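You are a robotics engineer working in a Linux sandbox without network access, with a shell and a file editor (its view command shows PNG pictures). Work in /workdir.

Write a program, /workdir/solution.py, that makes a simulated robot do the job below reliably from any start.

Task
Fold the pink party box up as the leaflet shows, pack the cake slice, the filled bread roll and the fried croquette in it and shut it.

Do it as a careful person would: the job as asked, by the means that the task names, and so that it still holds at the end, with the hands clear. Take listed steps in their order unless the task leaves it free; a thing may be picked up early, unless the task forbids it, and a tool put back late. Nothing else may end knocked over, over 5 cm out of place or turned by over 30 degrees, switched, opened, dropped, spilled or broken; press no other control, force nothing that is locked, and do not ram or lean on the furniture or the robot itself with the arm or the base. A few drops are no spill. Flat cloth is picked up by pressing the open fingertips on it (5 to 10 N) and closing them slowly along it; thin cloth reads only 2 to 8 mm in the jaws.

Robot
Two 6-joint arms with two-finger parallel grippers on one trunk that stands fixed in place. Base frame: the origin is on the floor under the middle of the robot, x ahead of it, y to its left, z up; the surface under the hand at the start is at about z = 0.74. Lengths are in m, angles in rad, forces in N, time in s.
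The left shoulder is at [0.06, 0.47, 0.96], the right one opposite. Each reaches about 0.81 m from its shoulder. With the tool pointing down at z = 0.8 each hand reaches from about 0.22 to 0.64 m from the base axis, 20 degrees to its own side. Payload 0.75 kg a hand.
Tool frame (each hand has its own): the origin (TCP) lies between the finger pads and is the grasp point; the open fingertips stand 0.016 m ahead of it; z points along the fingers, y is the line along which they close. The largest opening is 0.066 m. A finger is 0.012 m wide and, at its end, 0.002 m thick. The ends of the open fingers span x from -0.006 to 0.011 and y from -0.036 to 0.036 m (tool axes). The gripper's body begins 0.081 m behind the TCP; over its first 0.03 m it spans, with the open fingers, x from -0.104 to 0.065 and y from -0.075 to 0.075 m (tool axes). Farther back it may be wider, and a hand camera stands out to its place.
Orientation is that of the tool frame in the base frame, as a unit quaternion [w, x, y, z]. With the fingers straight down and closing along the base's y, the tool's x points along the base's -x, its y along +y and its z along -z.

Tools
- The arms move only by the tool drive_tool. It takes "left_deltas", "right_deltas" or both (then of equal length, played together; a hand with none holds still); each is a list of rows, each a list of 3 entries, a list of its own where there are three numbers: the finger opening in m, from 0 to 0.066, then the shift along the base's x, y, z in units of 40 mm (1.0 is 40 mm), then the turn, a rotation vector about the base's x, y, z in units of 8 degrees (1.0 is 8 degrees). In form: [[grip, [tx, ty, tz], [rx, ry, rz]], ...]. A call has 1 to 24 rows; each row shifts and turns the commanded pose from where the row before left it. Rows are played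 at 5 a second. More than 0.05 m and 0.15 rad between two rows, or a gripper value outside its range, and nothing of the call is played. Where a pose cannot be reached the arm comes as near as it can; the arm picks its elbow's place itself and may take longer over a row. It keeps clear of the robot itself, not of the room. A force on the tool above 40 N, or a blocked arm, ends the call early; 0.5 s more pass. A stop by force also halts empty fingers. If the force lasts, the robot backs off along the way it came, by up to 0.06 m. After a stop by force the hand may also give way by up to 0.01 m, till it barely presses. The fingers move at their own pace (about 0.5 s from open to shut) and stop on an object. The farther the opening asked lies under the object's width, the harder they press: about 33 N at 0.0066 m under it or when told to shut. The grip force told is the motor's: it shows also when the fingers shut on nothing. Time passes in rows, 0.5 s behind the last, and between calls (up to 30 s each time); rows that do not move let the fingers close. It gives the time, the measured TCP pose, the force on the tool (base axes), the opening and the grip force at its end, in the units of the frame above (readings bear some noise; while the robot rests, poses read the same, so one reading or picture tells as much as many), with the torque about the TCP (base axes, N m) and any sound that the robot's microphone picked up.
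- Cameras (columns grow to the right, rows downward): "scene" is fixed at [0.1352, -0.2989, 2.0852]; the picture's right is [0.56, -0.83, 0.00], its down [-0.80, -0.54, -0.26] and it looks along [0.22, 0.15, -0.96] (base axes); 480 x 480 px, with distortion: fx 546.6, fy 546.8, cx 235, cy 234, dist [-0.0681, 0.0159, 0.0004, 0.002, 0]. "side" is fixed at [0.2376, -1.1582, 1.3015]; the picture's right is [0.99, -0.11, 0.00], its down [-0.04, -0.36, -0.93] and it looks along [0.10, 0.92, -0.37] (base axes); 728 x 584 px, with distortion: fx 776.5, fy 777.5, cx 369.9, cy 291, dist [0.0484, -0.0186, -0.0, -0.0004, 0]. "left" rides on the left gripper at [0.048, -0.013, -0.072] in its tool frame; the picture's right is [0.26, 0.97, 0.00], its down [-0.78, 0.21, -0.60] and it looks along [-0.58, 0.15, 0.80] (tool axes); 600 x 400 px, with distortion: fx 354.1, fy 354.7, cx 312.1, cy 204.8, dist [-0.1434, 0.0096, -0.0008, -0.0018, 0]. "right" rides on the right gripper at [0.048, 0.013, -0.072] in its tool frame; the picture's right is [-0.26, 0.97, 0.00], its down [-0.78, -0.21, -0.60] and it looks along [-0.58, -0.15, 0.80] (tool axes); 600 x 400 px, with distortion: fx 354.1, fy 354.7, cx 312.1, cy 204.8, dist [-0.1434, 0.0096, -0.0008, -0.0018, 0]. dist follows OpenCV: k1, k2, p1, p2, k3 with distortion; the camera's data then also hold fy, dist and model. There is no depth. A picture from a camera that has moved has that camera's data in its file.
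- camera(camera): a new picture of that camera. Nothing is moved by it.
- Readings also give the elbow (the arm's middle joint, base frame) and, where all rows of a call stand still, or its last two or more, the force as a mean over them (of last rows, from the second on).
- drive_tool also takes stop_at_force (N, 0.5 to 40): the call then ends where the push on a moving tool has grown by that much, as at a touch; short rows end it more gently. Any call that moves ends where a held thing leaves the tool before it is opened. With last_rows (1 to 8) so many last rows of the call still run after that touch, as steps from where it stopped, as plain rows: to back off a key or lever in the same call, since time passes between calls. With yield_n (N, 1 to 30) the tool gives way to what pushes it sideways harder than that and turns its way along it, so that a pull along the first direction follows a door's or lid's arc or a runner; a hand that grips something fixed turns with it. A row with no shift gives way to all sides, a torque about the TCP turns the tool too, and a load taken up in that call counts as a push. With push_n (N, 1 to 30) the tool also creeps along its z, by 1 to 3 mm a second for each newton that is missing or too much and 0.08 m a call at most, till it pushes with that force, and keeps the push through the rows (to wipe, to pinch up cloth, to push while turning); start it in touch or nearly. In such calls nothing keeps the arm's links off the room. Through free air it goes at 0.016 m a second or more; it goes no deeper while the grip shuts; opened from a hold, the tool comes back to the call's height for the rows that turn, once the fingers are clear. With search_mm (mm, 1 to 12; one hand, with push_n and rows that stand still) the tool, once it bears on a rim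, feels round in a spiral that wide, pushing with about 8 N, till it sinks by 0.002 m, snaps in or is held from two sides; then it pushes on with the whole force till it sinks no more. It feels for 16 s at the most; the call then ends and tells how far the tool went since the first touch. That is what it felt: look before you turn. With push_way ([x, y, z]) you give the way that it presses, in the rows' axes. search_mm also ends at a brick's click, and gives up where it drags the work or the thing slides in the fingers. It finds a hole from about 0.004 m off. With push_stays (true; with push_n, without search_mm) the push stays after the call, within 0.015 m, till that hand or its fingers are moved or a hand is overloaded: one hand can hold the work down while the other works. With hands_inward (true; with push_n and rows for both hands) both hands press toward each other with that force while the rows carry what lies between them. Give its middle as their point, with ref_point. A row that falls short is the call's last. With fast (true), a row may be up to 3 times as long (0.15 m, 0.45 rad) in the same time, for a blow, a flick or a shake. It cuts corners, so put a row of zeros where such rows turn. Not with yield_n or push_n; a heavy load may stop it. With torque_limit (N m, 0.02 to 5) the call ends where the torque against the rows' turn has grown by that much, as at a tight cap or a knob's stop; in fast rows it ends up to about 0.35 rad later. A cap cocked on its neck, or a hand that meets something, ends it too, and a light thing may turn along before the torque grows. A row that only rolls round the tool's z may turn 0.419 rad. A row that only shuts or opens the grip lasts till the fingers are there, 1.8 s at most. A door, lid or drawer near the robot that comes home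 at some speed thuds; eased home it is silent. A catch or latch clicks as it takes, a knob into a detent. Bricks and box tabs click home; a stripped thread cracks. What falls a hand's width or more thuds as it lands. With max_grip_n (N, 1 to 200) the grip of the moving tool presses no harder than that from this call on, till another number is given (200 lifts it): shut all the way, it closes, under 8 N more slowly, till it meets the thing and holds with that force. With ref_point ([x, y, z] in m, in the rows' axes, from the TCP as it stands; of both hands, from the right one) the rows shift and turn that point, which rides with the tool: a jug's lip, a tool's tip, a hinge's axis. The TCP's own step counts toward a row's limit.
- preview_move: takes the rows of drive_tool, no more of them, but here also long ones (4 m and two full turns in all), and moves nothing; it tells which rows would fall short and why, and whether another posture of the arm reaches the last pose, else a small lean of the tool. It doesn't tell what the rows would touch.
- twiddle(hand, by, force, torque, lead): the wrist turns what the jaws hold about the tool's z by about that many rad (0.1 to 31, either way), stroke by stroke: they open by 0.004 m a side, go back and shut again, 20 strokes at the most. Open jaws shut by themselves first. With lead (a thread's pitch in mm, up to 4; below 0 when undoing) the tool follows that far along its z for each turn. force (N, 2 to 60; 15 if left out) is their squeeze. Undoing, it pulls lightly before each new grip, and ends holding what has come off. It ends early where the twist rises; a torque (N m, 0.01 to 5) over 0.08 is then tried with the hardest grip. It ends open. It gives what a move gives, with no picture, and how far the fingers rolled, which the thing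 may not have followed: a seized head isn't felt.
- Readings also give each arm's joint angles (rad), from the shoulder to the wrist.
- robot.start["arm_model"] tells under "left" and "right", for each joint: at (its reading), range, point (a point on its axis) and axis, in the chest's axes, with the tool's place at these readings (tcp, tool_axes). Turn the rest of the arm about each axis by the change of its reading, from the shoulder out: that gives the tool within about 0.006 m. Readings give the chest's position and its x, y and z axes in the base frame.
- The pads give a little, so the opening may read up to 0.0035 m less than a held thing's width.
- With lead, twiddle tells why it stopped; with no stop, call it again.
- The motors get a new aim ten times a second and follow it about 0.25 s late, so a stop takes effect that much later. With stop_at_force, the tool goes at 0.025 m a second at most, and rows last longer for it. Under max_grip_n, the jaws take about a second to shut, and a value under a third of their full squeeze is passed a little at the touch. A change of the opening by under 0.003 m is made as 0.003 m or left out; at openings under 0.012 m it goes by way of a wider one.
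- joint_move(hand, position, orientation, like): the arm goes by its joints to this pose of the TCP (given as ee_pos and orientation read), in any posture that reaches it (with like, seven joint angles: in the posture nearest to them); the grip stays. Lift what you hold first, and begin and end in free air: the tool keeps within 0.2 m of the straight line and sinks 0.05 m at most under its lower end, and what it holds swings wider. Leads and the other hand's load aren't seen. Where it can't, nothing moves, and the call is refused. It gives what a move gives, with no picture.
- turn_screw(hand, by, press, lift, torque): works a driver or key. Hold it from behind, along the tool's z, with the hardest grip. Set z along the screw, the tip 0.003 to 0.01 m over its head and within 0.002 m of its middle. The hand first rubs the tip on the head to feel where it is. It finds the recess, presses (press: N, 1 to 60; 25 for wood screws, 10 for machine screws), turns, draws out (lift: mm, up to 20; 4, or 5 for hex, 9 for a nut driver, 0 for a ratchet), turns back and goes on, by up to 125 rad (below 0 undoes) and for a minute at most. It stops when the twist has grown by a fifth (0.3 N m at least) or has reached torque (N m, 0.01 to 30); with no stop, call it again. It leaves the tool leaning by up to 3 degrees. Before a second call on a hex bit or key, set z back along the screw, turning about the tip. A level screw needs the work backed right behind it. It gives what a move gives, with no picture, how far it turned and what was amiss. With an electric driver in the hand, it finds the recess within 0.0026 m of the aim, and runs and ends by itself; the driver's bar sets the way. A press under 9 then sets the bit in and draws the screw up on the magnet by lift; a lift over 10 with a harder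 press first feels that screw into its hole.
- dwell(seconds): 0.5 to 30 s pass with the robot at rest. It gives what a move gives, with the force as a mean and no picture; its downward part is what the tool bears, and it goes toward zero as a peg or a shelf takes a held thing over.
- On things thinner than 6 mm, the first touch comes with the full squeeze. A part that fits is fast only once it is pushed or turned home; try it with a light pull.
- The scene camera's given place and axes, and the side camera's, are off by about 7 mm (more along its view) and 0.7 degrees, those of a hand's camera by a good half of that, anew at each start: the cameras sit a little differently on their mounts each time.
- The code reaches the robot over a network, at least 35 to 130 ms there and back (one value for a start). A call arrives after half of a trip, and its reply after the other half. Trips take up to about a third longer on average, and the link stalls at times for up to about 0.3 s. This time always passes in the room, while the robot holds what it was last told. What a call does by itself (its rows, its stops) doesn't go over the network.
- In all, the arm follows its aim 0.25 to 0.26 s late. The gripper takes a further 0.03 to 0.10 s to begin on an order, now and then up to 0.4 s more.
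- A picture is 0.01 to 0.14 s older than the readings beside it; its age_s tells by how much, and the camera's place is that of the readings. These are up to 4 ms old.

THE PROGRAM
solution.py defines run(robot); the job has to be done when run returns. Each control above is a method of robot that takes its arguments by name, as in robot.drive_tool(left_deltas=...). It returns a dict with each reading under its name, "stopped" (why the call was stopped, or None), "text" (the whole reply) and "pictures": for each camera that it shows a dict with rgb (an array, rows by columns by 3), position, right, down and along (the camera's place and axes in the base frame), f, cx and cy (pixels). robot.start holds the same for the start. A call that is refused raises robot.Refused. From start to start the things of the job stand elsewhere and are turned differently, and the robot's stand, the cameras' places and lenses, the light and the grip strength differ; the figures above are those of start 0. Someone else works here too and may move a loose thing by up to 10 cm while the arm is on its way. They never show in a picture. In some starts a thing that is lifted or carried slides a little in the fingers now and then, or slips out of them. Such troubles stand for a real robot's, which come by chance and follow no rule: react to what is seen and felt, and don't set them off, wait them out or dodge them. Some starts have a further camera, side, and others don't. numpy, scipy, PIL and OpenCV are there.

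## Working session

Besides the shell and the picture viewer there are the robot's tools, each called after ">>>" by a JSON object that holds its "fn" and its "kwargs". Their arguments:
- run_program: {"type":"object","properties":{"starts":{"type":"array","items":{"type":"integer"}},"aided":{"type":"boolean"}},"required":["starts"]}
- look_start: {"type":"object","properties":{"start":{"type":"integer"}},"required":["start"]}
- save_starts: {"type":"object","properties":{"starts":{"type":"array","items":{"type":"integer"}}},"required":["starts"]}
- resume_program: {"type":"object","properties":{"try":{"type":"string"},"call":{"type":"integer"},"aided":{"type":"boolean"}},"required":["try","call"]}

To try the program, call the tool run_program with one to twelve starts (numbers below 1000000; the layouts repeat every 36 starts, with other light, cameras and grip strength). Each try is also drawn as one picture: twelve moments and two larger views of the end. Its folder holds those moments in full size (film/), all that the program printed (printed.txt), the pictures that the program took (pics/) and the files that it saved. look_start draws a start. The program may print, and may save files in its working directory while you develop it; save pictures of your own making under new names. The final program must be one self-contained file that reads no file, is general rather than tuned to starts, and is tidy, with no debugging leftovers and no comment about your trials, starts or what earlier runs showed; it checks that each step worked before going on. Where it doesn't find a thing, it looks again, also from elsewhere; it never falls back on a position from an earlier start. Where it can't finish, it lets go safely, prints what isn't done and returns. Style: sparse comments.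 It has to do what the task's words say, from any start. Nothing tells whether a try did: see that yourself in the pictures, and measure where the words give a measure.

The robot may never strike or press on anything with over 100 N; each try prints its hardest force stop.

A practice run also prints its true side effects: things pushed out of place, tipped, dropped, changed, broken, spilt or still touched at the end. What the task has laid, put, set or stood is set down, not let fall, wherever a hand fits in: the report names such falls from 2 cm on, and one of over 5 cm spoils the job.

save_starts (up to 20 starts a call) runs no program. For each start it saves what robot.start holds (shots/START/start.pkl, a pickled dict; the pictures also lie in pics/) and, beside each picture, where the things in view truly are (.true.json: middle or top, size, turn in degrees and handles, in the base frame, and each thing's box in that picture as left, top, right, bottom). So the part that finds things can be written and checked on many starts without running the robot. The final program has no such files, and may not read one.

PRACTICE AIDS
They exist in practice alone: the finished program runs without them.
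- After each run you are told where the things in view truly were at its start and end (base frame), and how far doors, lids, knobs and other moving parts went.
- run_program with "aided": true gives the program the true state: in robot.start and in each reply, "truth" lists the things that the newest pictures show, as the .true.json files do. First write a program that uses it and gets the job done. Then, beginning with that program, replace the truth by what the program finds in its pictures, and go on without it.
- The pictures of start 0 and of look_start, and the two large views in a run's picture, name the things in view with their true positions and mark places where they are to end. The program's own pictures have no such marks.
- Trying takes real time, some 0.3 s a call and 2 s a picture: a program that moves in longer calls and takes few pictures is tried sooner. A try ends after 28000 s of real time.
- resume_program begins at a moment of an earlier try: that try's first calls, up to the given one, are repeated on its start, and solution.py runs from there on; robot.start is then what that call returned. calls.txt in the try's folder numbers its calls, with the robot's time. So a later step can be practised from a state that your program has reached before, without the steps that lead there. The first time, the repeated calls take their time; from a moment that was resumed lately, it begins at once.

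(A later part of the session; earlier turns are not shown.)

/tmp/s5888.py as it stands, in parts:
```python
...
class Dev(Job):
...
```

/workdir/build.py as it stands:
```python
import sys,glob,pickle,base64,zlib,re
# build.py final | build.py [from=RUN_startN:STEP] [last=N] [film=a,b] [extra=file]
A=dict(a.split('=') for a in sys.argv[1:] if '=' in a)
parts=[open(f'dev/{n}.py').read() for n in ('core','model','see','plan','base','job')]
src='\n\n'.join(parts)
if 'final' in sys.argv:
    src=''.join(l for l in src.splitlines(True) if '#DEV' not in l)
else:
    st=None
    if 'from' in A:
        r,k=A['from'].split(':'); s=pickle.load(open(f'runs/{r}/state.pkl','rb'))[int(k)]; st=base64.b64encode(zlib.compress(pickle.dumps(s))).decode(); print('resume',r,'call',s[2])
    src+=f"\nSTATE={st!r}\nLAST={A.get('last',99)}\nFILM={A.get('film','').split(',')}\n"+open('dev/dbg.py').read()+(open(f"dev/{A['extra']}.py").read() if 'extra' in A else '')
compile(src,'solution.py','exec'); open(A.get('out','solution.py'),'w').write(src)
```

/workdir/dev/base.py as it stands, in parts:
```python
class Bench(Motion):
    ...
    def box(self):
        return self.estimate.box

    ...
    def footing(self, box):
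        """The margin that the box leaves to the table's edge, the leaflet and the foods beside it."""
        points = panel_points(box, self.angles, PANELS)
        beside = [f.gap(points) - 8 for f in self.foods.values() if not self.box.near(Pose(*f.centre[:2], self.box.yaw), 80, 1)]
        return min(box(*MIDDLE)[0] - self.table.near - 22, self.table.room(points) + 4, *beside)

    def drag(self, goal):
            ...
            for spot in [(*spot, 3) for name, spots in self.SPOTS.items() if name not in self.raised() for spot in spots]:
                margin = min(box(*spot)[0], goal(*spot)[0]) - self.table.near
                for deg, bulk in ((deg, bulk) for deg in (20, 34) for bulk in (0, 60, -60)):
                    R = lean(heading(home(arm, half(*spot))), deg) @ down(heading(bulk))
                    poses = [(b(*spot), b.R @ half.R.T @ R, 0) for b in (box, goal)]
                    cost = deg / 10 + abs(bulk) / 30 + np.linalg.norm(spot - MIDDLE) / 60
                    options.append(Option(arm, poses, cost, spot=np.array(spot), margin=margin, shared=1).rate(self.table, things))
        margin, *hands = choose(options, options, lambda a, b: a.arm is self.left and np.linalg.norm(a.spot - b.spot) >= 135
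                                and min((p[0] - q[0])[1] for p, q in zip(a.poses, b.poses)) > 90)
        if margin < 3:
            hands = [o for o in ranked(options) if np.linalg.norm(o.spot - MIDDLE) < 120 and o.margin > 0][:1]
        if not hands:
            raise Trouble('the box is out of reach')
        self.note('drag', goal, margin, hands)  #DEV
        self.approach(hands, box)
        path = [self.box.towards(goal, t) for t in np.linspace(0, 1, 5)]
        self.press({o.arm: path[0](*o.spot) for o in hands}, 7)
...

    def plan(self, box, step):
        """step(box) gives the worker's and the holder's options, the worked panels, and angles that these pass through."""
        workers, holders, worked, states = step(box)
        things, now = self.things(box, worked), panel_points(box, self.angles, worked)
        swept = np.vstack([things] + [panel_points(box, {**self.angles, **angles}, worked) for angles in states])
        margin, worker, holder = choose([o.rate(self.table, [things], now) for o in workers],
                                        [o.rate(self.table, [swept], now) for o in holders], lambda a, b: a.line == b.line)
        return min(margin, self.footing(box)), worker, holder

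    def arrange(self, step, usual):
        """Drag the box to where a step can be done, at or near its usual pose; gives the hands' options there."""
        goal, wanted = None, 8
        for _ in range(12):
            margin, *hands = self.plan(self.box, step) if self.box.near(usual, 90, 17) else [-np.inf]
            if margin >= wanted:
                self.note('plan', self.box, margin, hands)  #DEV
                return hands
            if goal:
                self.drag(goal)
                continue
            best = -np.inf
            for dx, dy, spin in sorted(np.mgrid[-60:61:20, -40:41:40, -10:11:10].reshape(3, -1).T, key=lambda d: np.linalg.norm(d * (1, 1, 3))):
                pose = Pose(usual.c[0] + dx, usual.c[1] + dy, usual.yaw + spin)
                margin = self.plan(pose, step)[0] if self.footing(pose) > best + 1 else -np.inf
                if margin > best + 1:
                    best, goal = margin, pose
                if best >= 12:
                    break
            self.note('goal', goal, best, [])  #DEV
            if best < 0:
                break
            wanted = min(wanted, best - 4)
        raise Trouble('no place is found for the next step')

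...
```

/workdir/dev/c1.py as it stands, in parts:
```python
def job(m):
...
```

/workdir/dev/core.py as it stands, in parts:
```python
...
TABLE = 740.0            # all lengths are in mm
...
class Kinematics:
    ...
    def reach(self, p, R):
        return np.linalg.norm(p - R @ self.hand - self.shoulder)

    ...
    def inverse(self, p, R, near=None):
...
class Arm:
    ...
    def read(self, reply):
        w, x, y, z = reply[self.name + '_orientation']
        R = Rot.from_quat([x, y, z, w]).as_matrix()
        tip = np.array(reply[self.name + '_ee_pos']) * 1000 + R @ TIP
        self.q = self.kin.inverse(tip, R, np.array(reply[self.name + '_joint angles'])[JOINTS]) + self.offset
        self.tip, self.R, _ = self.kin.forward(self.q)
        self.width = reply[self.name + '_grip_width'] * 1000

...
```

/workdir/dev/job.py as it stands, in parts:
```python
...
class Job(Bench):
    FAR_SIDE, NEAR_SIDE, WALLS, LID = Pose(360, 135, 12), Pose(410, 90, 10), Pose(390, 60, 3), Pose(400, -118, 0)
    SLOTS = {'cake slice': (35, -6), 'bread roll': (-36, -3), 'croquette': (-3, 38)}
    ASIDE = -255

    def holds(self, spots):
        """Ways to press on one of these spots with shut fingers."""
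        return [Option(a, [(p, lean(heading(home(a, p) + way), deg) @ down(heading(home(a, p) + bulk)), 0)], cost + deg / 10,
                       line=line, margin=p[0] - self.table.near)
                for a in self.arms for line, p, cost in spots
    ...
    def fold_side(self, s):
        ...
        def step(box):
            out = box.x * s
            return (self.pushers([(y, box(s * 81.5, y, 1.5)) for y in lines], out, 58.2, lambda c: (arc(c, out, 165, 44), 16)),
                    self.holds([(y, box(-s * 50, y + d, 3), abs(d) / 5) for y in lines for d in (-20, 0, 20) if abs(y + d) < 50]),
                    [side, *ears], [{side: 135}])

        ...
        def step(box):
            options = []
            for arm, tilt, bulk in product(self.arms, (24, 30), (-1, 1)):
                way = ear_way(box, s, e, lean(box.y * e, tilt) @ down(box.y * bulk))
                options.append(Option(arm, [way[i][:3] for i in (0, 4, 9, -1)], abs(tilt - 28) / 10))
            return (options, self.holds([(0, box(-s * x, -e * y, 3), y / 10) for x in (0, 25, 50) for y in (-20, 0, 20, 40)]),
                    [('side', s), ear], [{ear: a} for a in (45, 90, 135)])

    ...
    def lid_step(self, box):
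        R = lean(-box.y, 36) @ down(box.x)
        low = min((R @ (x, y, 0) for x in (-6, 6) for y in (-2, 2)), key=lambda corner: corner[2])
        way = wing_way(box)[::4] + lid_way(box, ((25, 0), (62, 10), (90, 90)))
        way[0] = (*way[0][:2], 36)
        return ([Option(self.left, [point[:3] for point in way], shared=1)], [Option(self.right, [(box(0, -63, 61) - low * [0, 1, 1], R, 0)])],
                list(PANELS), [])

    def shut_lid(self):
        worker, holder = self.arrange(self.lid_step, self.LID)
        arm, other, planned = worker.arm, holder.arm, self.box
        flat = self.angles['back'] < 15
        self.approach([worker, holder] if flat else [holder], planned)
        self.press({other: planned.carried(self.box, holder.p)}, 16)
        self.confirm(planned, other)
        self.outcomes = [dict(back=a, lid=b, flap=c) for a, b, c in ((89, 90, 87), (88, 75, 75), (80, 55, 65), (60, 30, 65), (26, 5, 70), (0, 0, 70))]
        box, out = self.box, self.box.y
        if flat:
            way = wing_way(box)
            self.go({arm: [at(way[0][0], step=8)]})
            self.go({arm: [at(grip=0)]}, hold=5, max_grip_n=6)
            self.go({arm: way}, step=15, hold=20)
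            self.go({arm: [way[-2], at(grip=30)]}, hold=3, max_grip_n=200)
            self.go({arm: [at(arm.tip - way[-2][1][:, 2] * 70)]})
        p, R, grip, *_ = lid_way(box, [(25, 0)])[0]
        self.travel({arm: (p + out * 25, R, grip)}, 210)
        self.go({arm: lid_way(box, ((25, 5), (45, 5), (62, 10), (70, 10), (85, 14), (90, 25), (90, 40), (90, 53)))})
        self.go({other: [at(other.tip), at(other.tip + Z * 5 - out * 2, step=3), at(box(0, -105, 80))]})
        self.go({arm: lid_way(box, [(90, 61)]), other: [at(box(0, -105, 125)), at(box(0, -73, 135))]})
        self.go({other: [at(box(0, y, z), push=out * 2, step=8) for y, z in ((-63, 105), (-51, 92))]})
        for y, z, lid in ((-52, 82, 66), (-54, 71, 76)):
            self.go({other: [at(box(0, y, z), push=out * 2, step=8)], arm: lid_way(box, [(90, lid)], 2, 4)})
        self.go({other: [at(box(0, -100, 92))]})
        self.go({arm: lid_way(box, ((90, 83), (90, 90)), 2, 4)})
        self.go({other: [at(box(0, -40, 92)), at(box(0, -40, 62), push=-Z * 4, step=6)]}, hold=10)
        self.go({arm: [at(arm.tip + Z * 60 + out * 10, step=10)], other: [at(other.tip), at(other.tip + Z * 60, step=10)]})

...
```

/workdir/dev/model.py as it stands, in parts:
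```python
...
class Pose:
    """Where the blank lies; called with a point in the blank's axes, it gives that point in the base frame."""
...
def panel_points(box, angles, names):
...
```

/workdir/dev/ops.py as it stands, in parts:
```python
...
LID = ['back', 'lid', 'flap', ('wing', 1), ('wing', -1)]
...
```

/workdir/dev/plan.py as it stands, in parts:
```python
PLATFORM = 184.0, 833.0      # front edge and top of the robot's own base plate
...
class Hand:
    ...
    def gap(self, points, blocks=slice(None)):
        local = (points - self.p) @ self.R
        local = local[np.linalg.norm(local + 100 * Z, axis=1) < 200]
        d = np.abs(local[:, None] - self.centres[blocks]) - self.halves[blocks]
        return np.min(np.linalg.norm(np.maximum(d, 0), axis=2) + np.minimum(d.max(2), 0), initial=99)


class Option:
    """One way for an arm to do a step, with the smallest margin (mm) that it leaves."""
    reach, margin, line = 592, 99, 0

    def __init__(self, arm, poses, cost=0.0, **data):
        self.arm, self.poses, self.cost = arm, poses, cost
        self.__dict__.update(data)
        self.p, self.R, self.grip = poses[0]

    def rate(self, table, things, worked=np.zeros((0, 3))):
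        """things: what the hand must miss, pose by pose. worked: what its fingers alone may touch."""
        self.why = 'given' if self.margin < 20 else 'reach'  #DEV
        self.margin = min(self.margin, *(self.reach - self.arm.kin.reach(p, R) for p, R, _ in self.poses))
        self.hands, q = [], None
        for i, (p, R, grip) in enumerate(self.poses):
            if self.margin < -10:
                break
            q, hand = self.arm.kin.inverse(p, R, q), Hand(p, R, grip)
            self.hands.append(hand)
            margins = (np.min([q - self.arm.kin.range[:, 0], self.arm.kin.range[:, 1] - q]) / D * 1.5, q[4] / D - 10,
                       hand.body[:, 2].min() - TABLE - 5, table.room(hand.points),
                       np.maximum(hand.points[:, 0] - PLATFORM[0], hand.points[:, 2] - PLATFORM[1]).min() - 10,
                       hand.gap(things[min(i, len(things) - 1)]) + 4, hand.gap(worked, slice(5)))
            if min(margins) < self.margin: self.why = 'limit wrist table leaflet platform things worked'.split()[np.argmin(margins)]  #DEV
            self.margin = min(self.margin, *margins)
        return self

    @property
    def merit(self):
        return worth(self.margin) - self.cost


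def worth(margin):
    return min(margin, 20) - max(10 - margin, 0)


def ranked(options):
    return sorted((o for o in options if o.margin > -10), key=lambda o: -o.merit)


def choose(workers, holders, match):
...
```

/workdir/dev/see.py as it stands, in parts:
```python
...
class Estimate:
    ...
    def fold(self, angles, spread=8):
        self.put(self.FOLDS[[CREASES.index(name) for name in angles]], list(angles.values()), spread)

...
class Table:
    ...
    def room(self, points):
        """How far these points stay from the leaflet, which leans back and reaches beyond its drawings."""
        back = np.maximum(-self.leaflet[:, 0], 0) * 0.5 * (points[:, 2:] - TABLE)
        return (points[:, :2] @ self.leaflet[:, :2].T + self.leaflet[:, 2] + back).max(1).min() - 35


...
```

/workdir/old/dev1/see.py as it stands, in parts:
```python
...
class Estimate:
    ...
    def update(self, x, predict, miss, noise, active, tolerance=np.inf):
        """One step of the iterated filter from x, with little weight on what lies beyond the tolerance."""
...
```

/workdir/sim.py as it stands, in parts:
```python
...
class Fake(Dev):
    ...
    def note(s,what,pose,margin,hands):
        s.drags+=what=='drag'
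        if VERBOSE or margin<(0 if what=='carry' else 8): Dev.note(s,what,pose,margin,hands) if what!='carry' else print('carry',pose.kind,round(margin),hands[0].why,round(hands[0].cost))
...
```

View /workdir/start0/pics/000_scene.png

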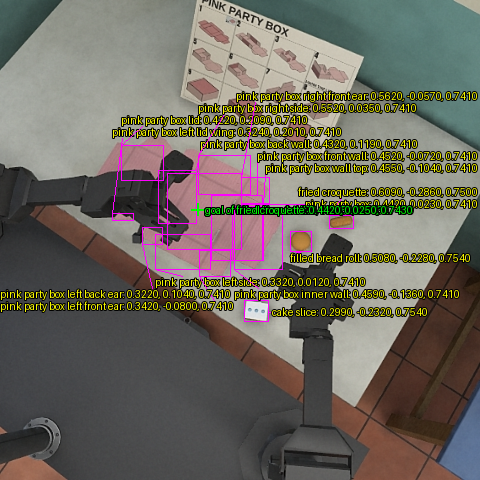

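```bash
cd /workdir && cat old/dev1/ops.py | sed -n 150,271p
```

```text
    return box(*(R @ (x, -131.5 - r, 0) + t))


def raise_front(m):
    box = m.box(); out = -box.y
    states = [dict(front=70, top=25, inner=25)]
    w, h = plan(m, box, pushers(m, [(0, box(0, -128, 1.5), 0)], out, lambda c: [(arc(c, out, 0, 70), OPEN), (on_roll(box, 0, (70, 25, 25), 45), OPEN)]),
                holds(m, [(0, box(x, y, 3), abs(x) / 10 + y / 10) for x in (-30, 0, 30) for y in (0, 20, 40)]), ['front', 'top', 'inner'], states, 'front')
    m.travel({h.arm: (h.p + Z * 15, h.R, 0), w.arm: (w.p + Z * 15, w.R, OPEN)}, 90)
    press(m, {h.arm: h.p}, 20); m.pic('side')
    arm, R = w.arm, w.R
    hinge = lift_edge(m, arm, w.hinge + pad(R, out) + Z * 6 * abs(R[2, 0]), out, 60, top=52)
    shift = hinge - w.hinge
    way = [at(arc(hinge, out, 0, 66, 1.5) + Z * 2, step=4), at(arc(hinge, out, 0, 58, 1.5) + Z * 2, push=-out * 2, step=4)]
    way += [at(on_roll(box, 0, a, 56.5) + shift + R[:, 2] * 12, push=-out * 2) for a in
            ((3, 10, 10), (8, 15, 15), (15, 19, 19), (25, 22, 22), (37, 24, 24))]
    way += [at(on_roll(box, 0, a, 44) + shift, push=-out * 2) for a in ((50, 25, 25), (62, 26, 26), (72, 27, 27), (82, 28, 28))]
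    m.go({arm: way}, hold=2, tag='top')
    m.go({arm: [at(on_roll(box, 0, a, 44) + shift) for a in ((62, 22, 22), (45, 16, 16))] + [at(on_roll(box, 0, (30, 10, 10), 70) + shift + Z * 20)]}, tag='back')
    m.angles.update(front=41, top=11, inner=10)


def roll_way(box, R, r=43):
    out = -box.y
    way = []
    for front, curl in ((35, 16), (48, 28), (60, 40), (69, 50), (75, 62), (79, 76), (82, 90), (85, 104), (87, 118), (89, 132), (90, 146), (90, 160), (90, 172)):
        a, total = (front, curl / 2, curl / 2), front + curl
        p = on_roll(box, 0, a, 56.5) - Z * 17 + out * 9 if total < 112 else on_roll(box, 0, a, r) + out * 2 * (total < 180) + Z * 6 * abs(R[2, 0])
        grip = min(OPEN, (box(0, -68, 0) - p) @ out + np.interp(total, (185, 215), (24, 0)) if total > 170 else OPEN)
        way.append(at(p - pad(R, out, grip), R, grip, push=arc(0, out, min(total, 190), 0, -np.interp(total, (60, 180, 230), (1, 4, 3)))))
    return [at(way[0][0] + out * 20, R, OPEN)] + way


def roll_front(m):
    box = m.box()
    options = []
    for arm in (m.left, m.right):
        for tilt in (-20, -10, 0, 10, 20):
            for bulk in (-1, 1):
                R = lean(box.x, tilt) @ down(box.x * bulk)
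                way = roll_way(box, R)
                options.append(Option(arm, [way[i][:3] for i in (0, 8, -1)], abs(tilt) / 10, way=way, note=(tilt, bulk), REACH=570))
    w, h = plan(m, box, options, holds(m, [(0, box(x, y, 3), abs(x) / 10 + y / 10) for x in (-30, 0, 30) for y in (20, 35, 50)]),
                ['front', 'top', 'inner', ('ear', 1, -1), ('ear', -1, -1)], [dict(front=90, top=45, inner=45)], 'roll')
    m.travel({h.arm: (h.p + Z * 15, h.R, 0), w.arm: w.poses[0]}, 125)
    press(m, {h.arm: h.p}, 20); m.pic('side')
    for a, b in ((0, 5), (5, 7), (7, 8), (8, 9), (9, 10), (10, 12), (12, 14)):
        m.go({w.arm: w.way[a:b]}, tag=f'roll{b}'); m.pic('side')
    for f in (8, 15):
        m.go({w.arm: [at(box(0, -63, 26), grip=0)]}, hold=6, max_grip_n=f, tag='squeeze')
    m.go({w.arm: [at(grip=30)]}, hold=3, max_grip_n=200, tag='open'); m.pic('side'); m.say('')


def fold_wing(m, s, top=165, hold=25):
    box = m.box(); out = box.x * s
    w, h = plan(m, box, pushers(m, [(0, box(s * 77.2, 201, 1.5), 0)], out, lambda c: [(arc(c, out, 0, 60), OPEN), (arc(c, out, 165, 36), 16)]),
                holds(m, [(0, box(-s * x, 201 + d, 3), abs(d) / 5 + (55 - x) / 10) for x in (40, 55) for d in (-20, 0, 20)]), [('wing', s)], [{('wing', s): 135}], 'wing')
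    m.travel({h.arm: (h.p + Z * 15, h.R, 0), w.arm: (w.p + Z * 15, w.R, OPEN)}, 85)
    press(m, {h.arm: h.p}, 20)
    fold_flat(m, w.arm, w.hinge, out, 49.8, w.R, top, hold)
    m.angles['wing', s] = 95


def fold_flap(m, top=172, hold=25):
    box = m.box(); out = box.y
    w, h = plan(m, box, pushers(m, [(x, box(x, 247.1, 1.5), abs(x) / 20) for x in (-30, 0, 30)], out, lambda c: [(arc(c, out, 0, 60), OPEN), (arc(c, out, 165, 36), 16)]),
                holds(m, [(x, box(x + d, y, 3), abs(d) / 5) for x in (-30, 0, 30) for d in (-15, 0, 15) for y in (135, 150)]), ['flap'], [{'flap': 135}], 'flap')
    m.travel({h.arm: (h.p + Z * 15, h.R, 0), w.arm: (w.p + Z * 15, w.R, OPEN)}, 85)
    press(m, {h.arm: h.p}, 20)
    fold_flat(m, w.arm, w.hinge, out, 49.6, w.R, top, hold)
    m.angles['flap'] = 70


def on_lid(box, x, angles, r, inside=0):
    R, t = panel_frames(dict(zip(('back', 'lid'), angles)))['lid']
    return box(*(R @ (x, 124.6 + r, inside) + t))


def low_corner(R):
    return min((R @ (x, y, 0) for x in (-6, 6) for y in (-2, 2)), key=lambda c: c[2])


LID = ['back', 'lid', 'flap', ('wing', 1), ('wing', -1)]


def shut_lid(m):
    box = m.box(); out = box.y
    arm, other = m.left, m.right
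    R2 = lean(-out, 36) @ down(box.x)
    spot = box(0, -63, 61) - low_corner(R2) * [0, 1, 1]
    way = [at(on_lid(box, -72, a, 68, 26), lean(-out, sum(a) * 0.38) @ down(out), 0) for a in ((0, 0), (10, 4), (25, 8), (45, 12), (66, 12))]
    m.travel({other: (spot + Z * 15, R2, 0), arm: (*way[0][:2], 36)}, 90)
    press(m, {other: spot}, 16); m.pic('side')
    m.go({arm: [at(grip=0)]}, hold=5, max_grip_n=6, tag='pinch')
    m.go({arm: way}, step=15, hold=20, tag='raise'); m.pic('side')
    m.go({arm: [way[-2], at(grip=30)]}, hold=3, max_grip_n=200, tag='let go')
    m.go({arm: [at(arm.tip + way[-2][1][:, 2] * -70)]}, tag='out'); m.pic('side'); m.say('')


def shut_lid2(m):
    box = m.box(); out = box.y
    arm, other = m.left, m.right
    R = lean(out, 38) @ down(box.x)
    shift = pad(R, -out)
    under = -Z * 30 - out * 4 + shift
    x = 0
    m.travel({arm: (on_lid(box, x, (25, 0), 124) + under + out * 25, R, OPEN)}, 210)
    m.go({arm: [at(on_lid(box, x, a, 124) + under, push=-out * 1.5) for a in ((25, 5), (45, 5), (62, 10))]}, tag='up'); m.pic('side')
    def way(path):
        return [at(on_lid(box, x, a, 50 / sin(max(a[1], 58))) + arc(0, out, sum(a), 0, 1.5) + shift, push=arc(0, out, sum(a), 0, -1.5)) for a in path]
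    m.go({arm: way(((70, 10), (85, 14), (90, 25)))}, tag='25'); m.pic('side')
    m.go({arm: way(((90, 40), (90, 53)))}, tag='53'); m.pic('side')
    m.go({other: [at(other.tip), at(other.tip + Z * 5 - out * 2, step=3), at(box(0, -105, 80))]}, tag='off'); m.pic('side')
    m.go({arm: way(((90, 61),)), other: [at(box(0, -105, 125)), at(box(0, -70, 135))]}, tag='61'); m.pic('side')
    for p, a in (((-60, 105), 61), ((-48, 92), 61), ((-50, 76), 72)):
        m.go({other: [at(box(0, *p) - out * 3, push=out * 2, step=8)], arm: way([(90, a)])}, tag=f'tuck{p}'); m.pic('side')
    m.go({other: [at(box(0, -100, 92))]}, tag='off'); m.pic('side')
    for path in (((90, 80),), ((90, 90),)):
        m.go({arm: way(path)}, tag=f'{path[-1]}'); m.pic('side')
    m.go({arm: [at(push=-Z * 8)]}, hold=20, tag='home'); m.pic('side')
    m.go({arm: [at(arm.tip + Z * 90 + out * 10, step=10)]}, tag='up'); m.pic('side'); m.say('')
    m.go({arm: [at()]}, hold=22, tag='wait'); m.pic('scene'); m.say('')
```

```bash
cd /workdir && cat > p1.py <<'EOF'
import sys; sys.argv=sys.argv[:1]
exec(open('sim.py').read())
j=Fake(0); j.foods={}
A={('side',1):90,('side',-1):90,'front':90,'top':90,'inner':90,('wing',1):98,('wing',-1):98,'flap':70,**{('ear',s,e):88 for s in(1,-1) for e in(1,-1)}}
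j.estimate.fold(A)
for pose in [(385,10,0),(400,-118,0),(400,-60,0),(380,-118,0),(420,-118,0)]:
    b=Pose(*pose); w,h,worked,st=j.lid_step(b)
    now=panel_points(b,j.angles,worked)
    for o in w+h:
        o.rate(j.table,[np.zeros((0,3))],now); print(pose,o.arm.name,round(o.margin),o.why,[round(o.arm.kin.reach(p,R)) for p,R,_ in o.poses],[round(Hand(*q).gap(now,slice(5))) for q in o.poses])
EOF
OMP_NUM_THREADS=1 python3 p1.py
```

```text
(385, 10, 0) left -51 wrist [367, 554, 337, 376, 434] [56, 99, 57, 95, 53]
(385, 10, 0) right 24 wrist [439] [79]
(400, -118, 0) left -83 reach [476, 675, 398, 460, 536] [56, 99, 57, 95, 53]
(400, -118, 0) right 29 wrist [380] [79]
(400, -60, 0) left -31 reach [429, 623, 372, 425, 493] [56, 99, 57, 95, 53]
(400, -60, 0) right 27 wrist [408] [79]
(380, -118, 0) left -75 reach [465, 667, 381, 446, 524] [56, 99, 57, 95, 53]
(380, -118, 0) right 27 wrist [362] [79]
(420, -118, 0) left -91 reach [487, 683, 415, 476, 549] [56, 99, 57, 95, 53]
(420, -118, 0) right 31 wrist [398] [79]
```

```bash
cd /workdir && python3 - <<'EOF'
import cv2,numpy as np,os
if os.path.exists('v/a.png'): os.remove('v/a.png')
im=cv2.imread('shots/0/pics/000_scene.png') if os.path.exists('shots/0/pics/000_scene.png') else None
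print(os.listdir('shots/0/pics'), os.listdir('v'))
EOF
ls runs/058_start0 runs/058_start0/pics | head -50; cat runs/058_start0/printed.txt | head -80
```

```text
['000_scene.png', '000_left.json', '000_left.png', '000_side.true.json', '000_scene.json', '000_scene.true.json', '000_right.true.json', '000_right.png', '000_left.true.json', '000_side.json', '000_right.json', '000_side.png'] ['m2.png', 'm0.png', 'f1.txt', 'c.png', 'f2.txt', 'm1.png', 'f3.txt', 'b.png']
runs/058_start0:
calls.txt
film
film.png
pics
printed.txt
solution.py
state.pkl

runs/058_start0/pics:
302_side.json
302_side.png
303_side.json
303_side.png
305_side.json
305_side.png
307_side.json
307_side.png
309_side.json
309_side.png
311_side.json
311_side.png
313_side.json
313_side.png
315_side.json
315_side.png
318_side.json
318_side.png
320_scene.json
320_scene.png
326_side.json
326_side.png
#250 tuck(-49, 82) r: e=[1 1 0] F=[1 0 3] g=0 l: e=[ 0 -2  3] F=[-4  5  6] g=66 | bw=90 fw=90 iw=85 lbe=90 llw=92 lid=61 lf=116 rbe=90 rlw=101 rs=90 wt=94 box=385,4,-1
#252 tuck(-51, 71) r: e=[ 3 -1  0] F=[ 1 -1  2] g=0 l: e=[ 1 -2  4] F=[-1  1  7] g=66 | lid=69 lf=113 box=386,3,-1
#254 off r: e=[ 5 -2 -2] F=[ 6  5 -3] g=0 | lid=72 lf=100 box=386,4,-1
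#256 (90, 83) l: e=[ 1 -1  1] F=[-1  0  4] g=66 | bw=87 lid=82 lf=94 box=386,4,-1
#258 (90, 90) l: e=[ 0 -1  0] F=[-1 -1  4] g=66 | lid=90 lf=89 box=386,4,-1
#260 home r: e=[-3  1 -4] F=[-1 -1 12] g=0 | ls=90 lid=95 lf=85 box=386,4,-1
#262 up l: e=[1 2 2] F=[-1  0 -5] g=66 r: e=[-1  1  1] F=[ 0 -1 -5] g=0 |  box=386,4,-1
#263  |  box=386,4,-1
#264 wait l: e=[2 2 4] F=[ 0  0 -3] g=66 |  box=386,4,-1
#265  |  box=386,4,-1
#270 wait l: e=[5 2 8] F=[ 1 -2 -2] g=66 |  box=386,4,-1
#271  |  box=386,4,-1
```

```bash
cd /workdir && python3 - <<'EOF'
import re
p=open('dev/plan.py').read()
i=p.index('class Option:')
p=p[:i]+'''class Option:
    """One way for an arm to do a step, with the smallest margin (mm) that it leaves."""
    reach, margin, line, linked, shared, hands = 592, 99, 0, True, None, None

    def __init__(self, arm, poses, cost=0.0, **data):
        self.arm, self.poses, self.cost = arm, poses, cost
        self.__dict__.update(data)
        self.p, self.R, self.grip = poses[0]

    def margins(self, table, things, worked):
        kin, q = self.arm.kin, None
        self.why = 'given'  #DEV
        yield self.margin
        self.why = 'reach'  #DEV
        yield self.reach - max(kin.reach(p, R) for p, R, _ in self.poses)
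        for i, pose in enumerate(self.poses):
            hand = Hand(*pose)
            self.hands.append(hand)
            self.why = 'platform'  #DEV
            yield np.maximum(hand.points[:, 0] - PLATFORM[0], hand.points[:, 2] - PLATFORM[1]).min() - 10
            self.why = 'table'  #DEV
            yield min(hand.body[:, 2].min() - TABLE - 5, table.room(hand.points))
            self.why = 'things'  #DEV
            yield min(hand.gap(things[min(i, len(things) - 1)]) + 4, hand.gap(worked, slice(5)))
        for p, R, _ in self.poses:
            q = kin.inverse(p, R, q if self.linked else None)
            self.why = 'joints'  #DEV
            yield min(np.min([q - kin.range[:, 0], kin.range[:, 1] - q]) / D * 1.5, q[4] / D - 10)

    def rate(self, table, things, worked=np.zeros((0, 3)), least=-10):
        """things: what the hand must miss, pose by pose. worked: what its fingers alone may touch."""
        if self.hands is None:
            self.hands, why = [], 'given'
            for margin in self.margins(table, things, worked):
                if margin < self.margin: why = self.why  #DEV
                self.margin = min(self.margin, margin)
                if margin <= least:
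                    self.margin = -np.inf
                    break
            self.why = why  #DEV
        return self

    @property
    def merit(self):
        return worth(self.margin) - self.cost


def worth(margin):
    return min(margin, 18) - max(10 - margin, 0)


def ranked(options):
    return sorted((o for o in options if o.margin > -np.inf), key=lambda o: -o.merit)


def choose(workers, holders, match, rate, least=-10):
    """The best matching pair of options that keeps the hands apart, after its smallest margin."""
    best, choice, holders, most = -np.inf, (-np.inf, None, None), sorted(holders, key=lambda o: o.cost), worth(99)
    for w in ranked(workers):
        for h in holders:
            if w.merit + 2 * most - h.cost <= best:
                break
            if w.arm is not h.arm and match(w, h) and w.merit + rate(h).merit + most > best:
                apart = min(min(a.gap(h.hands[0].points), h.hands[0].gap(a.points)) for a in w.hands[:w.shared]) - 4
                if w.merit + h.merit + worth(apart) > best and apart > least:
                    best, choice = w.merit + h.merit + worth(apart), (min(w.margin, h.margin, apart), w, h)
    return choice
'''
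p=p.replace("            self.hands, why = [], 'given'\n","            self.hands = []\n            why = 'given'  #DEV\n")
open('dev/plan.py','w').write(p)
b=open('dev/base.py').read()
b=b.replace('''    def plan(self, box, step):
        """step(box) gives the worker's and the holder's options, the worked panels, and angles that these pass through."""
        workers, holders, worked, states = step(box)
        things, now = self.things(box, worked), panel_points(box, self.angles, worked)
        swept = np.vstack([things] + [panel_points(box, {**self.angles, **angles}, worked) for angles in states])
        margin, worker, holder = choose([o.rate(self.table, [things], now) for o in workers],
                                        [o.rate(self.table, [swept], now) for o in holders], lambda a, b: a.line == b.line)
        return min(margin, self.footing(box)), worker, holder
''','''    def plan(self, box, step, least):
        """step(box) gives the worker's and the holder's options, the worked panels, and angles that these pass through."""
        if self.footing(box) <= least:
            return -np.inf, None, None
        workers, holders, worked, states = step(box)
        things, now = self.things(box, worked), panel_points(box, self.angles, worked)
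        swept = np.vstack([things] + [panel_points(box, {**self.angles, **angles}, worked) for angles in states])
        margin, worker, holder = choose([o.rate(self.table, [things], now, least) for o in workers], holders,
                                        lambda a, b: a.line == b.line, lambda o: o.rate(self.table, [swept], now, least), least)
        return min(margin, self.footing(box)), worker, holder
''')
b=b.replace("self.plan(self.box, step) if self.box.near","self.plan(self.box, step, wanted) if self.box.near").replace("if margin >= wanted:","if margin > wanted:")
b=b.replace("margin = self.plan(pose, step)[0] if self.footing(pose) > best + 1 else -np.inf","margin = self.plan(pose, step, best + 1)[0]").replace("            best = -np.inf\n            for dx","            best = -5\n            for dx")
b=b.replace("and min((p[0] - q[0])[1] for p, q in zip(a.poses, b.poses)) > 90)","and min((p[0] - q[0])[1] for p, q in zip(a.poses, b.poses)) > 90, lambda o: o)")
open('dev/base.py','w').write(b)
j=open('dev/job.py').read()
j=j.replace("[point[:3] for point in way], shared=1)]","[point[:3] for point in way], shared=1, linked=False)]")
j=j.replace("FAR_SIDE, NEAR_SIDE, WALLS, LID = Pose(360, 135, 12), Pose(410, 90, 10), Pose(390, 60, 3), Pose(400, -118, 0)","FAR_SIDE, NEAR_SIDE, WALLS, LID, SHUT = Pose(360, 135, 12), Pose(410, 90, 10), Pose(390, 60, 3), Pose(400, -118, 0), Pose(385, 10, 0)")
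j=j.replace("self.arrange(self.lid_step, self.LID)","self.arrange(self.lid_step, self.SHUT)")
open('dev/job.py','w').write(j)
EOF
cat > p1.py <<'EOF'
import sys; ARG=sys.argv[1:]; sys.argv=sys.argv[:1]
exec(open('sim.py').read())
j=Fake(int(ARG[0])); j.foods={}
print(j.table.near)
class Got(Exception): pass
def grab(step,usual,*a): raise Got(step,usual)
j.arrange=grab
seq=[(lambda:j.fold_side(1),{('side',1):92,('ear',1,1):-35,('ear',1,-1):-35}),(lambda:j.fold_side(-1),{('side',-1):92,('ear',-1,1):-35,('ear',-1,-1):-35})]
seq+=[(partial(j.fold_ear,s,e),{('ear',s,e):85}) for e in(1,-1) for s in(1,-1)]
seq+=[(j.raise_front,dict(front=41,top=10,inner=10)),(j.roll_front,dict(front=90,top=90,inner=90))]+[(partial(j.fold_wing,s),{('wing',s):98}) for s in(1,-1)]+[(j.fold_flap,dict(flap=70)),(j.shut_lid,{})]
for i,(f,a) in enumerate(seq):
    if len(ARG)<2 or str(i) in ARG[1].split(','):
        try: f()
        except Got as g: step,u=g.args
        t=time.time(); m,w,h=j.plan(u,step,-10); print('step',i,list(a)[:1],f'{time.time()-t:.2f}s foot {j.footing(u):.0f}',end=' '); Dev.note(j,'',u,m,[w,h])
        if len(ARG)>2:
            for dyaw in(-10,0,10):
                for dy in (-40,0,40):
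                    print(f'  yaw {u.yaw+dyaw} y {u.c[1]+dy:.0f}:',*[f'{u.c[0]+dx:.0f}:{j.plan(Pose(u.c[0]+dx,u.c[1]+dy,u.yaw+dyaw),step,0)[0]:.0f}' for dx in range(-60,61,20)])
    j.estimate.fold(a)
EOF
OMP_NUM_THREADS=1 python3 p1.py 0
```

```text
234.0
step 0 [('side', 1)] 0.37s foot 93  [360. 135.  12.] m=18 l:33(joints) c=2 z=[-0.1 -0.4] b=[ 0.4 -0.9] 0 r:19(joints) c=3 z=[-0.1  0.6] b=[-0.3  0.8] 0
step 1 [('side', -1)] 2.70s foot 145  [410.  90.  10.] m=8 r:13(reach) c=5 z=[0.  0.5] b=[ 0.3 -0.8] 0 l:8(things) c=7 z=[ 0.2 -0.5] b=[1. 0.] 0
step 2 [('ear', 1, 1)] 1.32s foot 131  [390.  60.   3.] m=18 l:21(joints) c=0 z=[ 0.  -0.5] b=[-0.   0.9] 0 r:18(things) c=2 z=[-0.   0.4] b=[-0.2  0.9] 0
step 3 [('ear', -1, 1)] 1.09s foot 131  [390.  60.   3.] m=-4 l:-4(platform) c=0 z=[ 0.  -0.4] b=[ 0.  -0.9] 0 r:19(things) c=3 z=[0.  0.6] b=[ 0.9 -0.4] 0
step 4 [('ear', 1, -1)] 2.32s foot 131  [390.  60.   3.] m=13 r:14(joints) c=0 z=[-0.   0.5] b=[-0.   0.9] 0 l:13(things) c=2 z=[ 0.1 -0.4] b=[0.2 0.9] 0
step 5 [('ear', -1, -1)] 2.72s foot 131  [390.  60.   3.] m=9 r:9(platform) c=0 z=[-0.   0.5] b=[ 0.  -0.9] 0 l:14(things) c=2 z=[-0.1 -0.4] b=[0.1 0.9] 0
step 6 ['front'] 2.04s foot 131  [390.  60.   3.] m=4 r:14(joints) c=1 z=[0.2 0.3] b=[ 1.  -0.2] 0 l:17(things) c=2 z=[-0.1 -0.3] b=[0.2 0.9] 0
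step 7 ['front'] 2.29s foot 131  [390.  60.   3.] m=1 r:10(things) c=1 z=[0.2 0. ] b=[-1.  -0.1] 0 l:1(things) c=8 z=[ 0.1 -0.5] b=[0.8 0.5] 0
step 8 [('wing', 1)] 0.21s foot 144  [ 400. -118.    0.] m=13 l:13(reach) c=5 z=[-0.1 -0.5] b=[-0.2  0.8] 0 r:21(platform) c=2 z=[0.2 0.3] b=[-1.  -0.2] 0
step 9 [('wing', -1)] 1.72s foot 144  [ 400. -118.    0.] m=11 r:11(joints) c=5 z=[0.1 0.5] b=[-0.2  0.8] 0 l:21(things) c=10 z=[-0.1 -0.5] b=[ 0.7 -0.6] 0
step 10 ['flap'] 3.88s foot 144  [ 400. -118.    0.] m=15 l:18(reach) c=2 z=[-0.4 -0.2] b=[ 0.9 -0.2] 0 r:15(things) c=5 z=[0.3 0.2] b=[-0.9 -0.1] 0
step 11 [] 0.02s foot 129  [385.  10.   0.] m=22 l:22(joints) c=0 z=[0. 0.] b=[-0.  1.] 0 r:24(joints) c=0 z=[0.  0.6] b=[ 1. -0.] 0
```

```bash
cd /workdir && export OMP_NUM_THREADS=1; (python3 p1.py 0 1,3,5 m > /tmp/a.txt &  python3 p1.py 0 6,7,8,9 m > /tmp/b.txt; wait); cat /tmp/a.txt /tmp/b.txt
```

```text
234.0
step 1 [('side', -1)] 2.59s foot 145  [410.  90.  10.] m=8 r:13(reach) c=5 z=[0.  0.5] b=[ 0.3 -0.8] 0 l:8(things) c=7 z=[ 0.2 -0.5] b=[1. 0.] 0
  yaw 0 y 50: 350:-inf 370:-inf 390:-inf 410:7 430:10 450:11 470:13
  yaw 0 y 90: 350:-inf 370:-inf 390:-inf 410:10 430:10 450:11 470:13
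  yaw 0 y 130: 350:-inf 370:-inf 390:-inf 410:10 430:11 450:9 470:-inf
  yaw 10 y 50: 350:-inf 370:-inf 390:1 410:9 430:9 450:8 470:9
  yaw 10 y 90: 350:-inf 370:-inf 390:3 410:8 430:9 450:7 470:9
  yaw 10 y 130: 350:-inf 370:-inf 390:8 410:7 430:8 450:2 470:-inf
  yaw 20 y 50: 350:-inf 370:4 390:9 410:10 430:11 450:7 470:9
  yaw 20 y 90: 350:-inf 370:4 390:9 410:4 430:5 450:2 470:1
  yaw 20 y 130: 350:-inf 370:4 390:5 410:3 430:-inf 450:-inf 470:-inf
step 3 [('ear', -1, 1)] 1.10s foot 131  [390.  60.   3.] m=-4 l:-4(platform) c=0 z=[ 0.  -0.4] b=[ 0.  -0.9] 0 r:19(things) c=3 z=[0.  0.6] b=[ 0.9 -0.4] 0
  yaw -7 y 20: 330:-inf 350:-inf 370:1 390:13 410:13 430:13 450:13
  yaw -7 y 60: 330:-inf 350:-inf 370:1 390:13 410:13 430:13 450:13
  yaw -7 y 100: 330:-inf 350:-inf 370:1 390:13 410:13 430:13 450:13
  yaw 3 y 20: 330:-inf 350:-inf 370:-inf 390:-inf 410:10 430:11 450:13
  yaw 3 y 60: 330:-inf 350:-inf 370:-inf 390:-inf 410:10 430:12 450:13
  yaw 3 y 100: 330:-inf 350:-inf 370:-inf 390:-inf 410:12 430:13 450:13
  yaw 13 y 20: 330:-inf 350:-inf 370:-inf 390:-inf 410:-inf 430:7 450:9
  yaw 13 y 60: 330:-inf 350:-inf 370:-inf 390:-inf 410:-inf 430:5 450:7
  yaw 13 y 100: 330:-inf 350:-inf 370:-inf 390:-inf 410:-inf 430:6 450:7
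step 5 [('ear', -1, -1)] 2.91s foot 131  [390.  60.   3.] m=9 r:9(platform) c=0 z=[-0.   0.5] b=[ 0.  -0.9] 0 l:14(things) c=2 z=[-0.1 -0.4] b=[0.1 0.9] 0
  yaw -7 y 20: 330:-inf 350:-inf 370:-inf 390:-inf 410:5 430:7 450:10
  yaw -7 y 60: 330:-inf 350:-inf 370:-inf 390:-inf 410:5 430:9 450:11
  yaw -7 y 100: 330:-inf 350:-inf 370:-inf 390:-inf 410:5 430:11 450:13
  yaw 3 y 20: 330:-inf 350:-inf 370:-inf 390:9 410:13 430:13 450:11
  yaw 3 y 60: 330:-inf 350:-inf 370:-inf 390:9 410:13 430:13 450:13
  yaw 3 y 100: 330:-inf 350:-inf 370:-inf 390:9 410:13 430:13 450:13
  yaw 13 y 20: 330:-inf 350:-inf 370:13 390:13 410:13 430:13 450:13
  yaw 13 y 60: 330:-inf 350:-inf 370:13 390:13 410:13 430:13 450:13
  yaw 13 y 100: 330:-inf 350:-inf 370:13 390:13 410:13 430:13 450:11
234.0
step 6 ['front'] 1.98s foot 131  [390.  60.   3.] m=4 r:14(joints) c=1 z=[0.2 0.3] b=[ 1.  -0.2] 0 l:17(things) c=2 z=[-0.1 -0.3] b=[0.2 0.9] 0
  yaw -7 y 20: 330:11 350:11 370:11 390:12 410:12 430:11 450:10
  yaw -7 y 60: 330:11 350:11 370:12 390:11 410:10 430:9 450:8
  yaw -7 y 100: 330:9 350:11 370:5 390:-inf 410:-inf 430:-inf 450:-inf
  yaw 3 y 20: 330:4 350:4 370:3 390:3 410:4 430:8 450:8
  yaw 3 y 60: 330:3 350:3 370:3 390:4 410:8 430:7 450:7
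  yaw 3 y 100: 330:3 350:9 370:10 390:11 410:4 430:-inf 450:-inf
  yaw 13 y 20: 330:4 350:3 370:5 390:5 410:3 430:3 450:4
  yaw 13 y 60: 330:3 350:3 370:4 390:3 410:8 430:7 450:4
  yaw 13 y 100: 330:3 350:7 370:8 390:3 410:2 430:3 450:-inf
step 7 ['front'] 2.12s foot 131  [390.  60.   3.] m=1 r:10(things) c=1 z=[0.2 0. ] b=[-1.  -0.1] 0 l:1(things) c=8 z=[ 0.1 -0.5] b=[0.8 0.5] 0
  yaw -7 y 20: 330:1 350:1 370:1 390:1 410:1 430:1 450:1
  yaw -7 y 60: 330:1 350:1 370:1 390:1 410:1 430:1 450:-inf
  yaw -7 y 100: 330:1 350:1 370:-inf 390:-inf 410:-inf 430:-inf 450:-inf
  yaw 3 y 20: 330:0 350:1 370:1 390:1 410:1 430:1 450:1
  yaw 3 y 60: 330:0 350:0 370:1 390:1 410:2 430:2 450:2
  yaw 3 y 100: 330:1 350:1 370:2 390:-inf 410:-inf 430:-inf 450:-inf
  yaw 13 y 20: 330:3 350:3 370:3 390:2 410:2 430:1 450:0
  yaw 13 y 60: 330:3 350:2 370:2 390:2 410:1 430:1 450:1
  yaw 13 y 100: 330:2 350:2 370:1 390:1 410:-inf 430:-inf 450:-inf
step 8 [('wing', 1)] 0.22s foot 144  [ 400. -118.    0.] m=13 l:13(reach) c=5 z=[-0.1 -0.5] b=[-0.2  0.8] 0 r:21(platform) c=2 z=[0.2 0.3] b=[-1.  -0.2] 0
  yaw -10 y -158: 340:-inf 360:-inf 380:-inf 400:-inf 420:-inf 440:-inf 460:-inf
  yaw -10 y -118: 340:5 360:-inf 380:-inf 400:-inf 420:-inf 440:-inf 460:-inf
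  yaw -10 y -78: 340:17 360:9 380:-inf 400:-inf 420:-inf 440:-inf 460:-inf
  yaw 0 y -158: 340:16 360:16 380:8 400:-inf 420:-inf 440:-inf 460:-inf
  yaw 0 y -118: 340:17 360:19 380:20 400:13 420:-inf 440:-inf 460:-inf
  yaw 0 y -78: 340:19 360:17 380:18 400:16 420:14 440:-inf 460:-inf
  yaw 10 y -158: 340:14 360:15 380:20 400:18 420:19 440:14 460:-inf
  yaw 10 y -118: 340:15 360:18 380:18 400:20 420:20 440:19 460:18
  yaw 10 y -78: 340:15 360:21 380:17 400:20 420:21 440:19 460:17
step 9 [('wing', -1)] 1.81s foot 144  [ 400. -118.    0.] m=11 r:11(joints) c=5 z=[0.1 0.5] b=[-0.2  0.8] 0 l:21(things) c=10 z=[-0.1 -0.5] b=[ 0.7 -0.6] 0
  yaw -10 y -158: 340:-inf 360:9 380:16 400:20 420:17 440:12 460:9
  yaw -10 y -118: 340:-inf 360:10 380:12 400:11 420:10 440:10 460:8
  yaw -10 y -78: 340:-inf 360:12 380:10 400:11 420:5 440:-inf 460:-inf
  yaw 0 y -158: 340:-inf 360:-inf 380:-inf 400:9 420:17 440:16 460:17
  yaw 0 y -118: 340:-inf 360:-inf 380:-inf 400:11 420:13 440:9 460:6
  yaw 0 y -78: 340:-inf 360:-inf 380:-inf 400:3 420:7 440:6 460:-inf
  yaw 10 y -158: 340:-inf 360:-inf 380:-inf 400:-inf 420:8 440:15 460:13
  yaw 10 y -118: 340:-inf 360:-inf 380:-inf 400:-inf 420:8 440:15 460:12
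  yaw 10 y -78: 340:-inf 360:-inf 380:-inf 400:-inf 420:2 440:4 460:-inf
```

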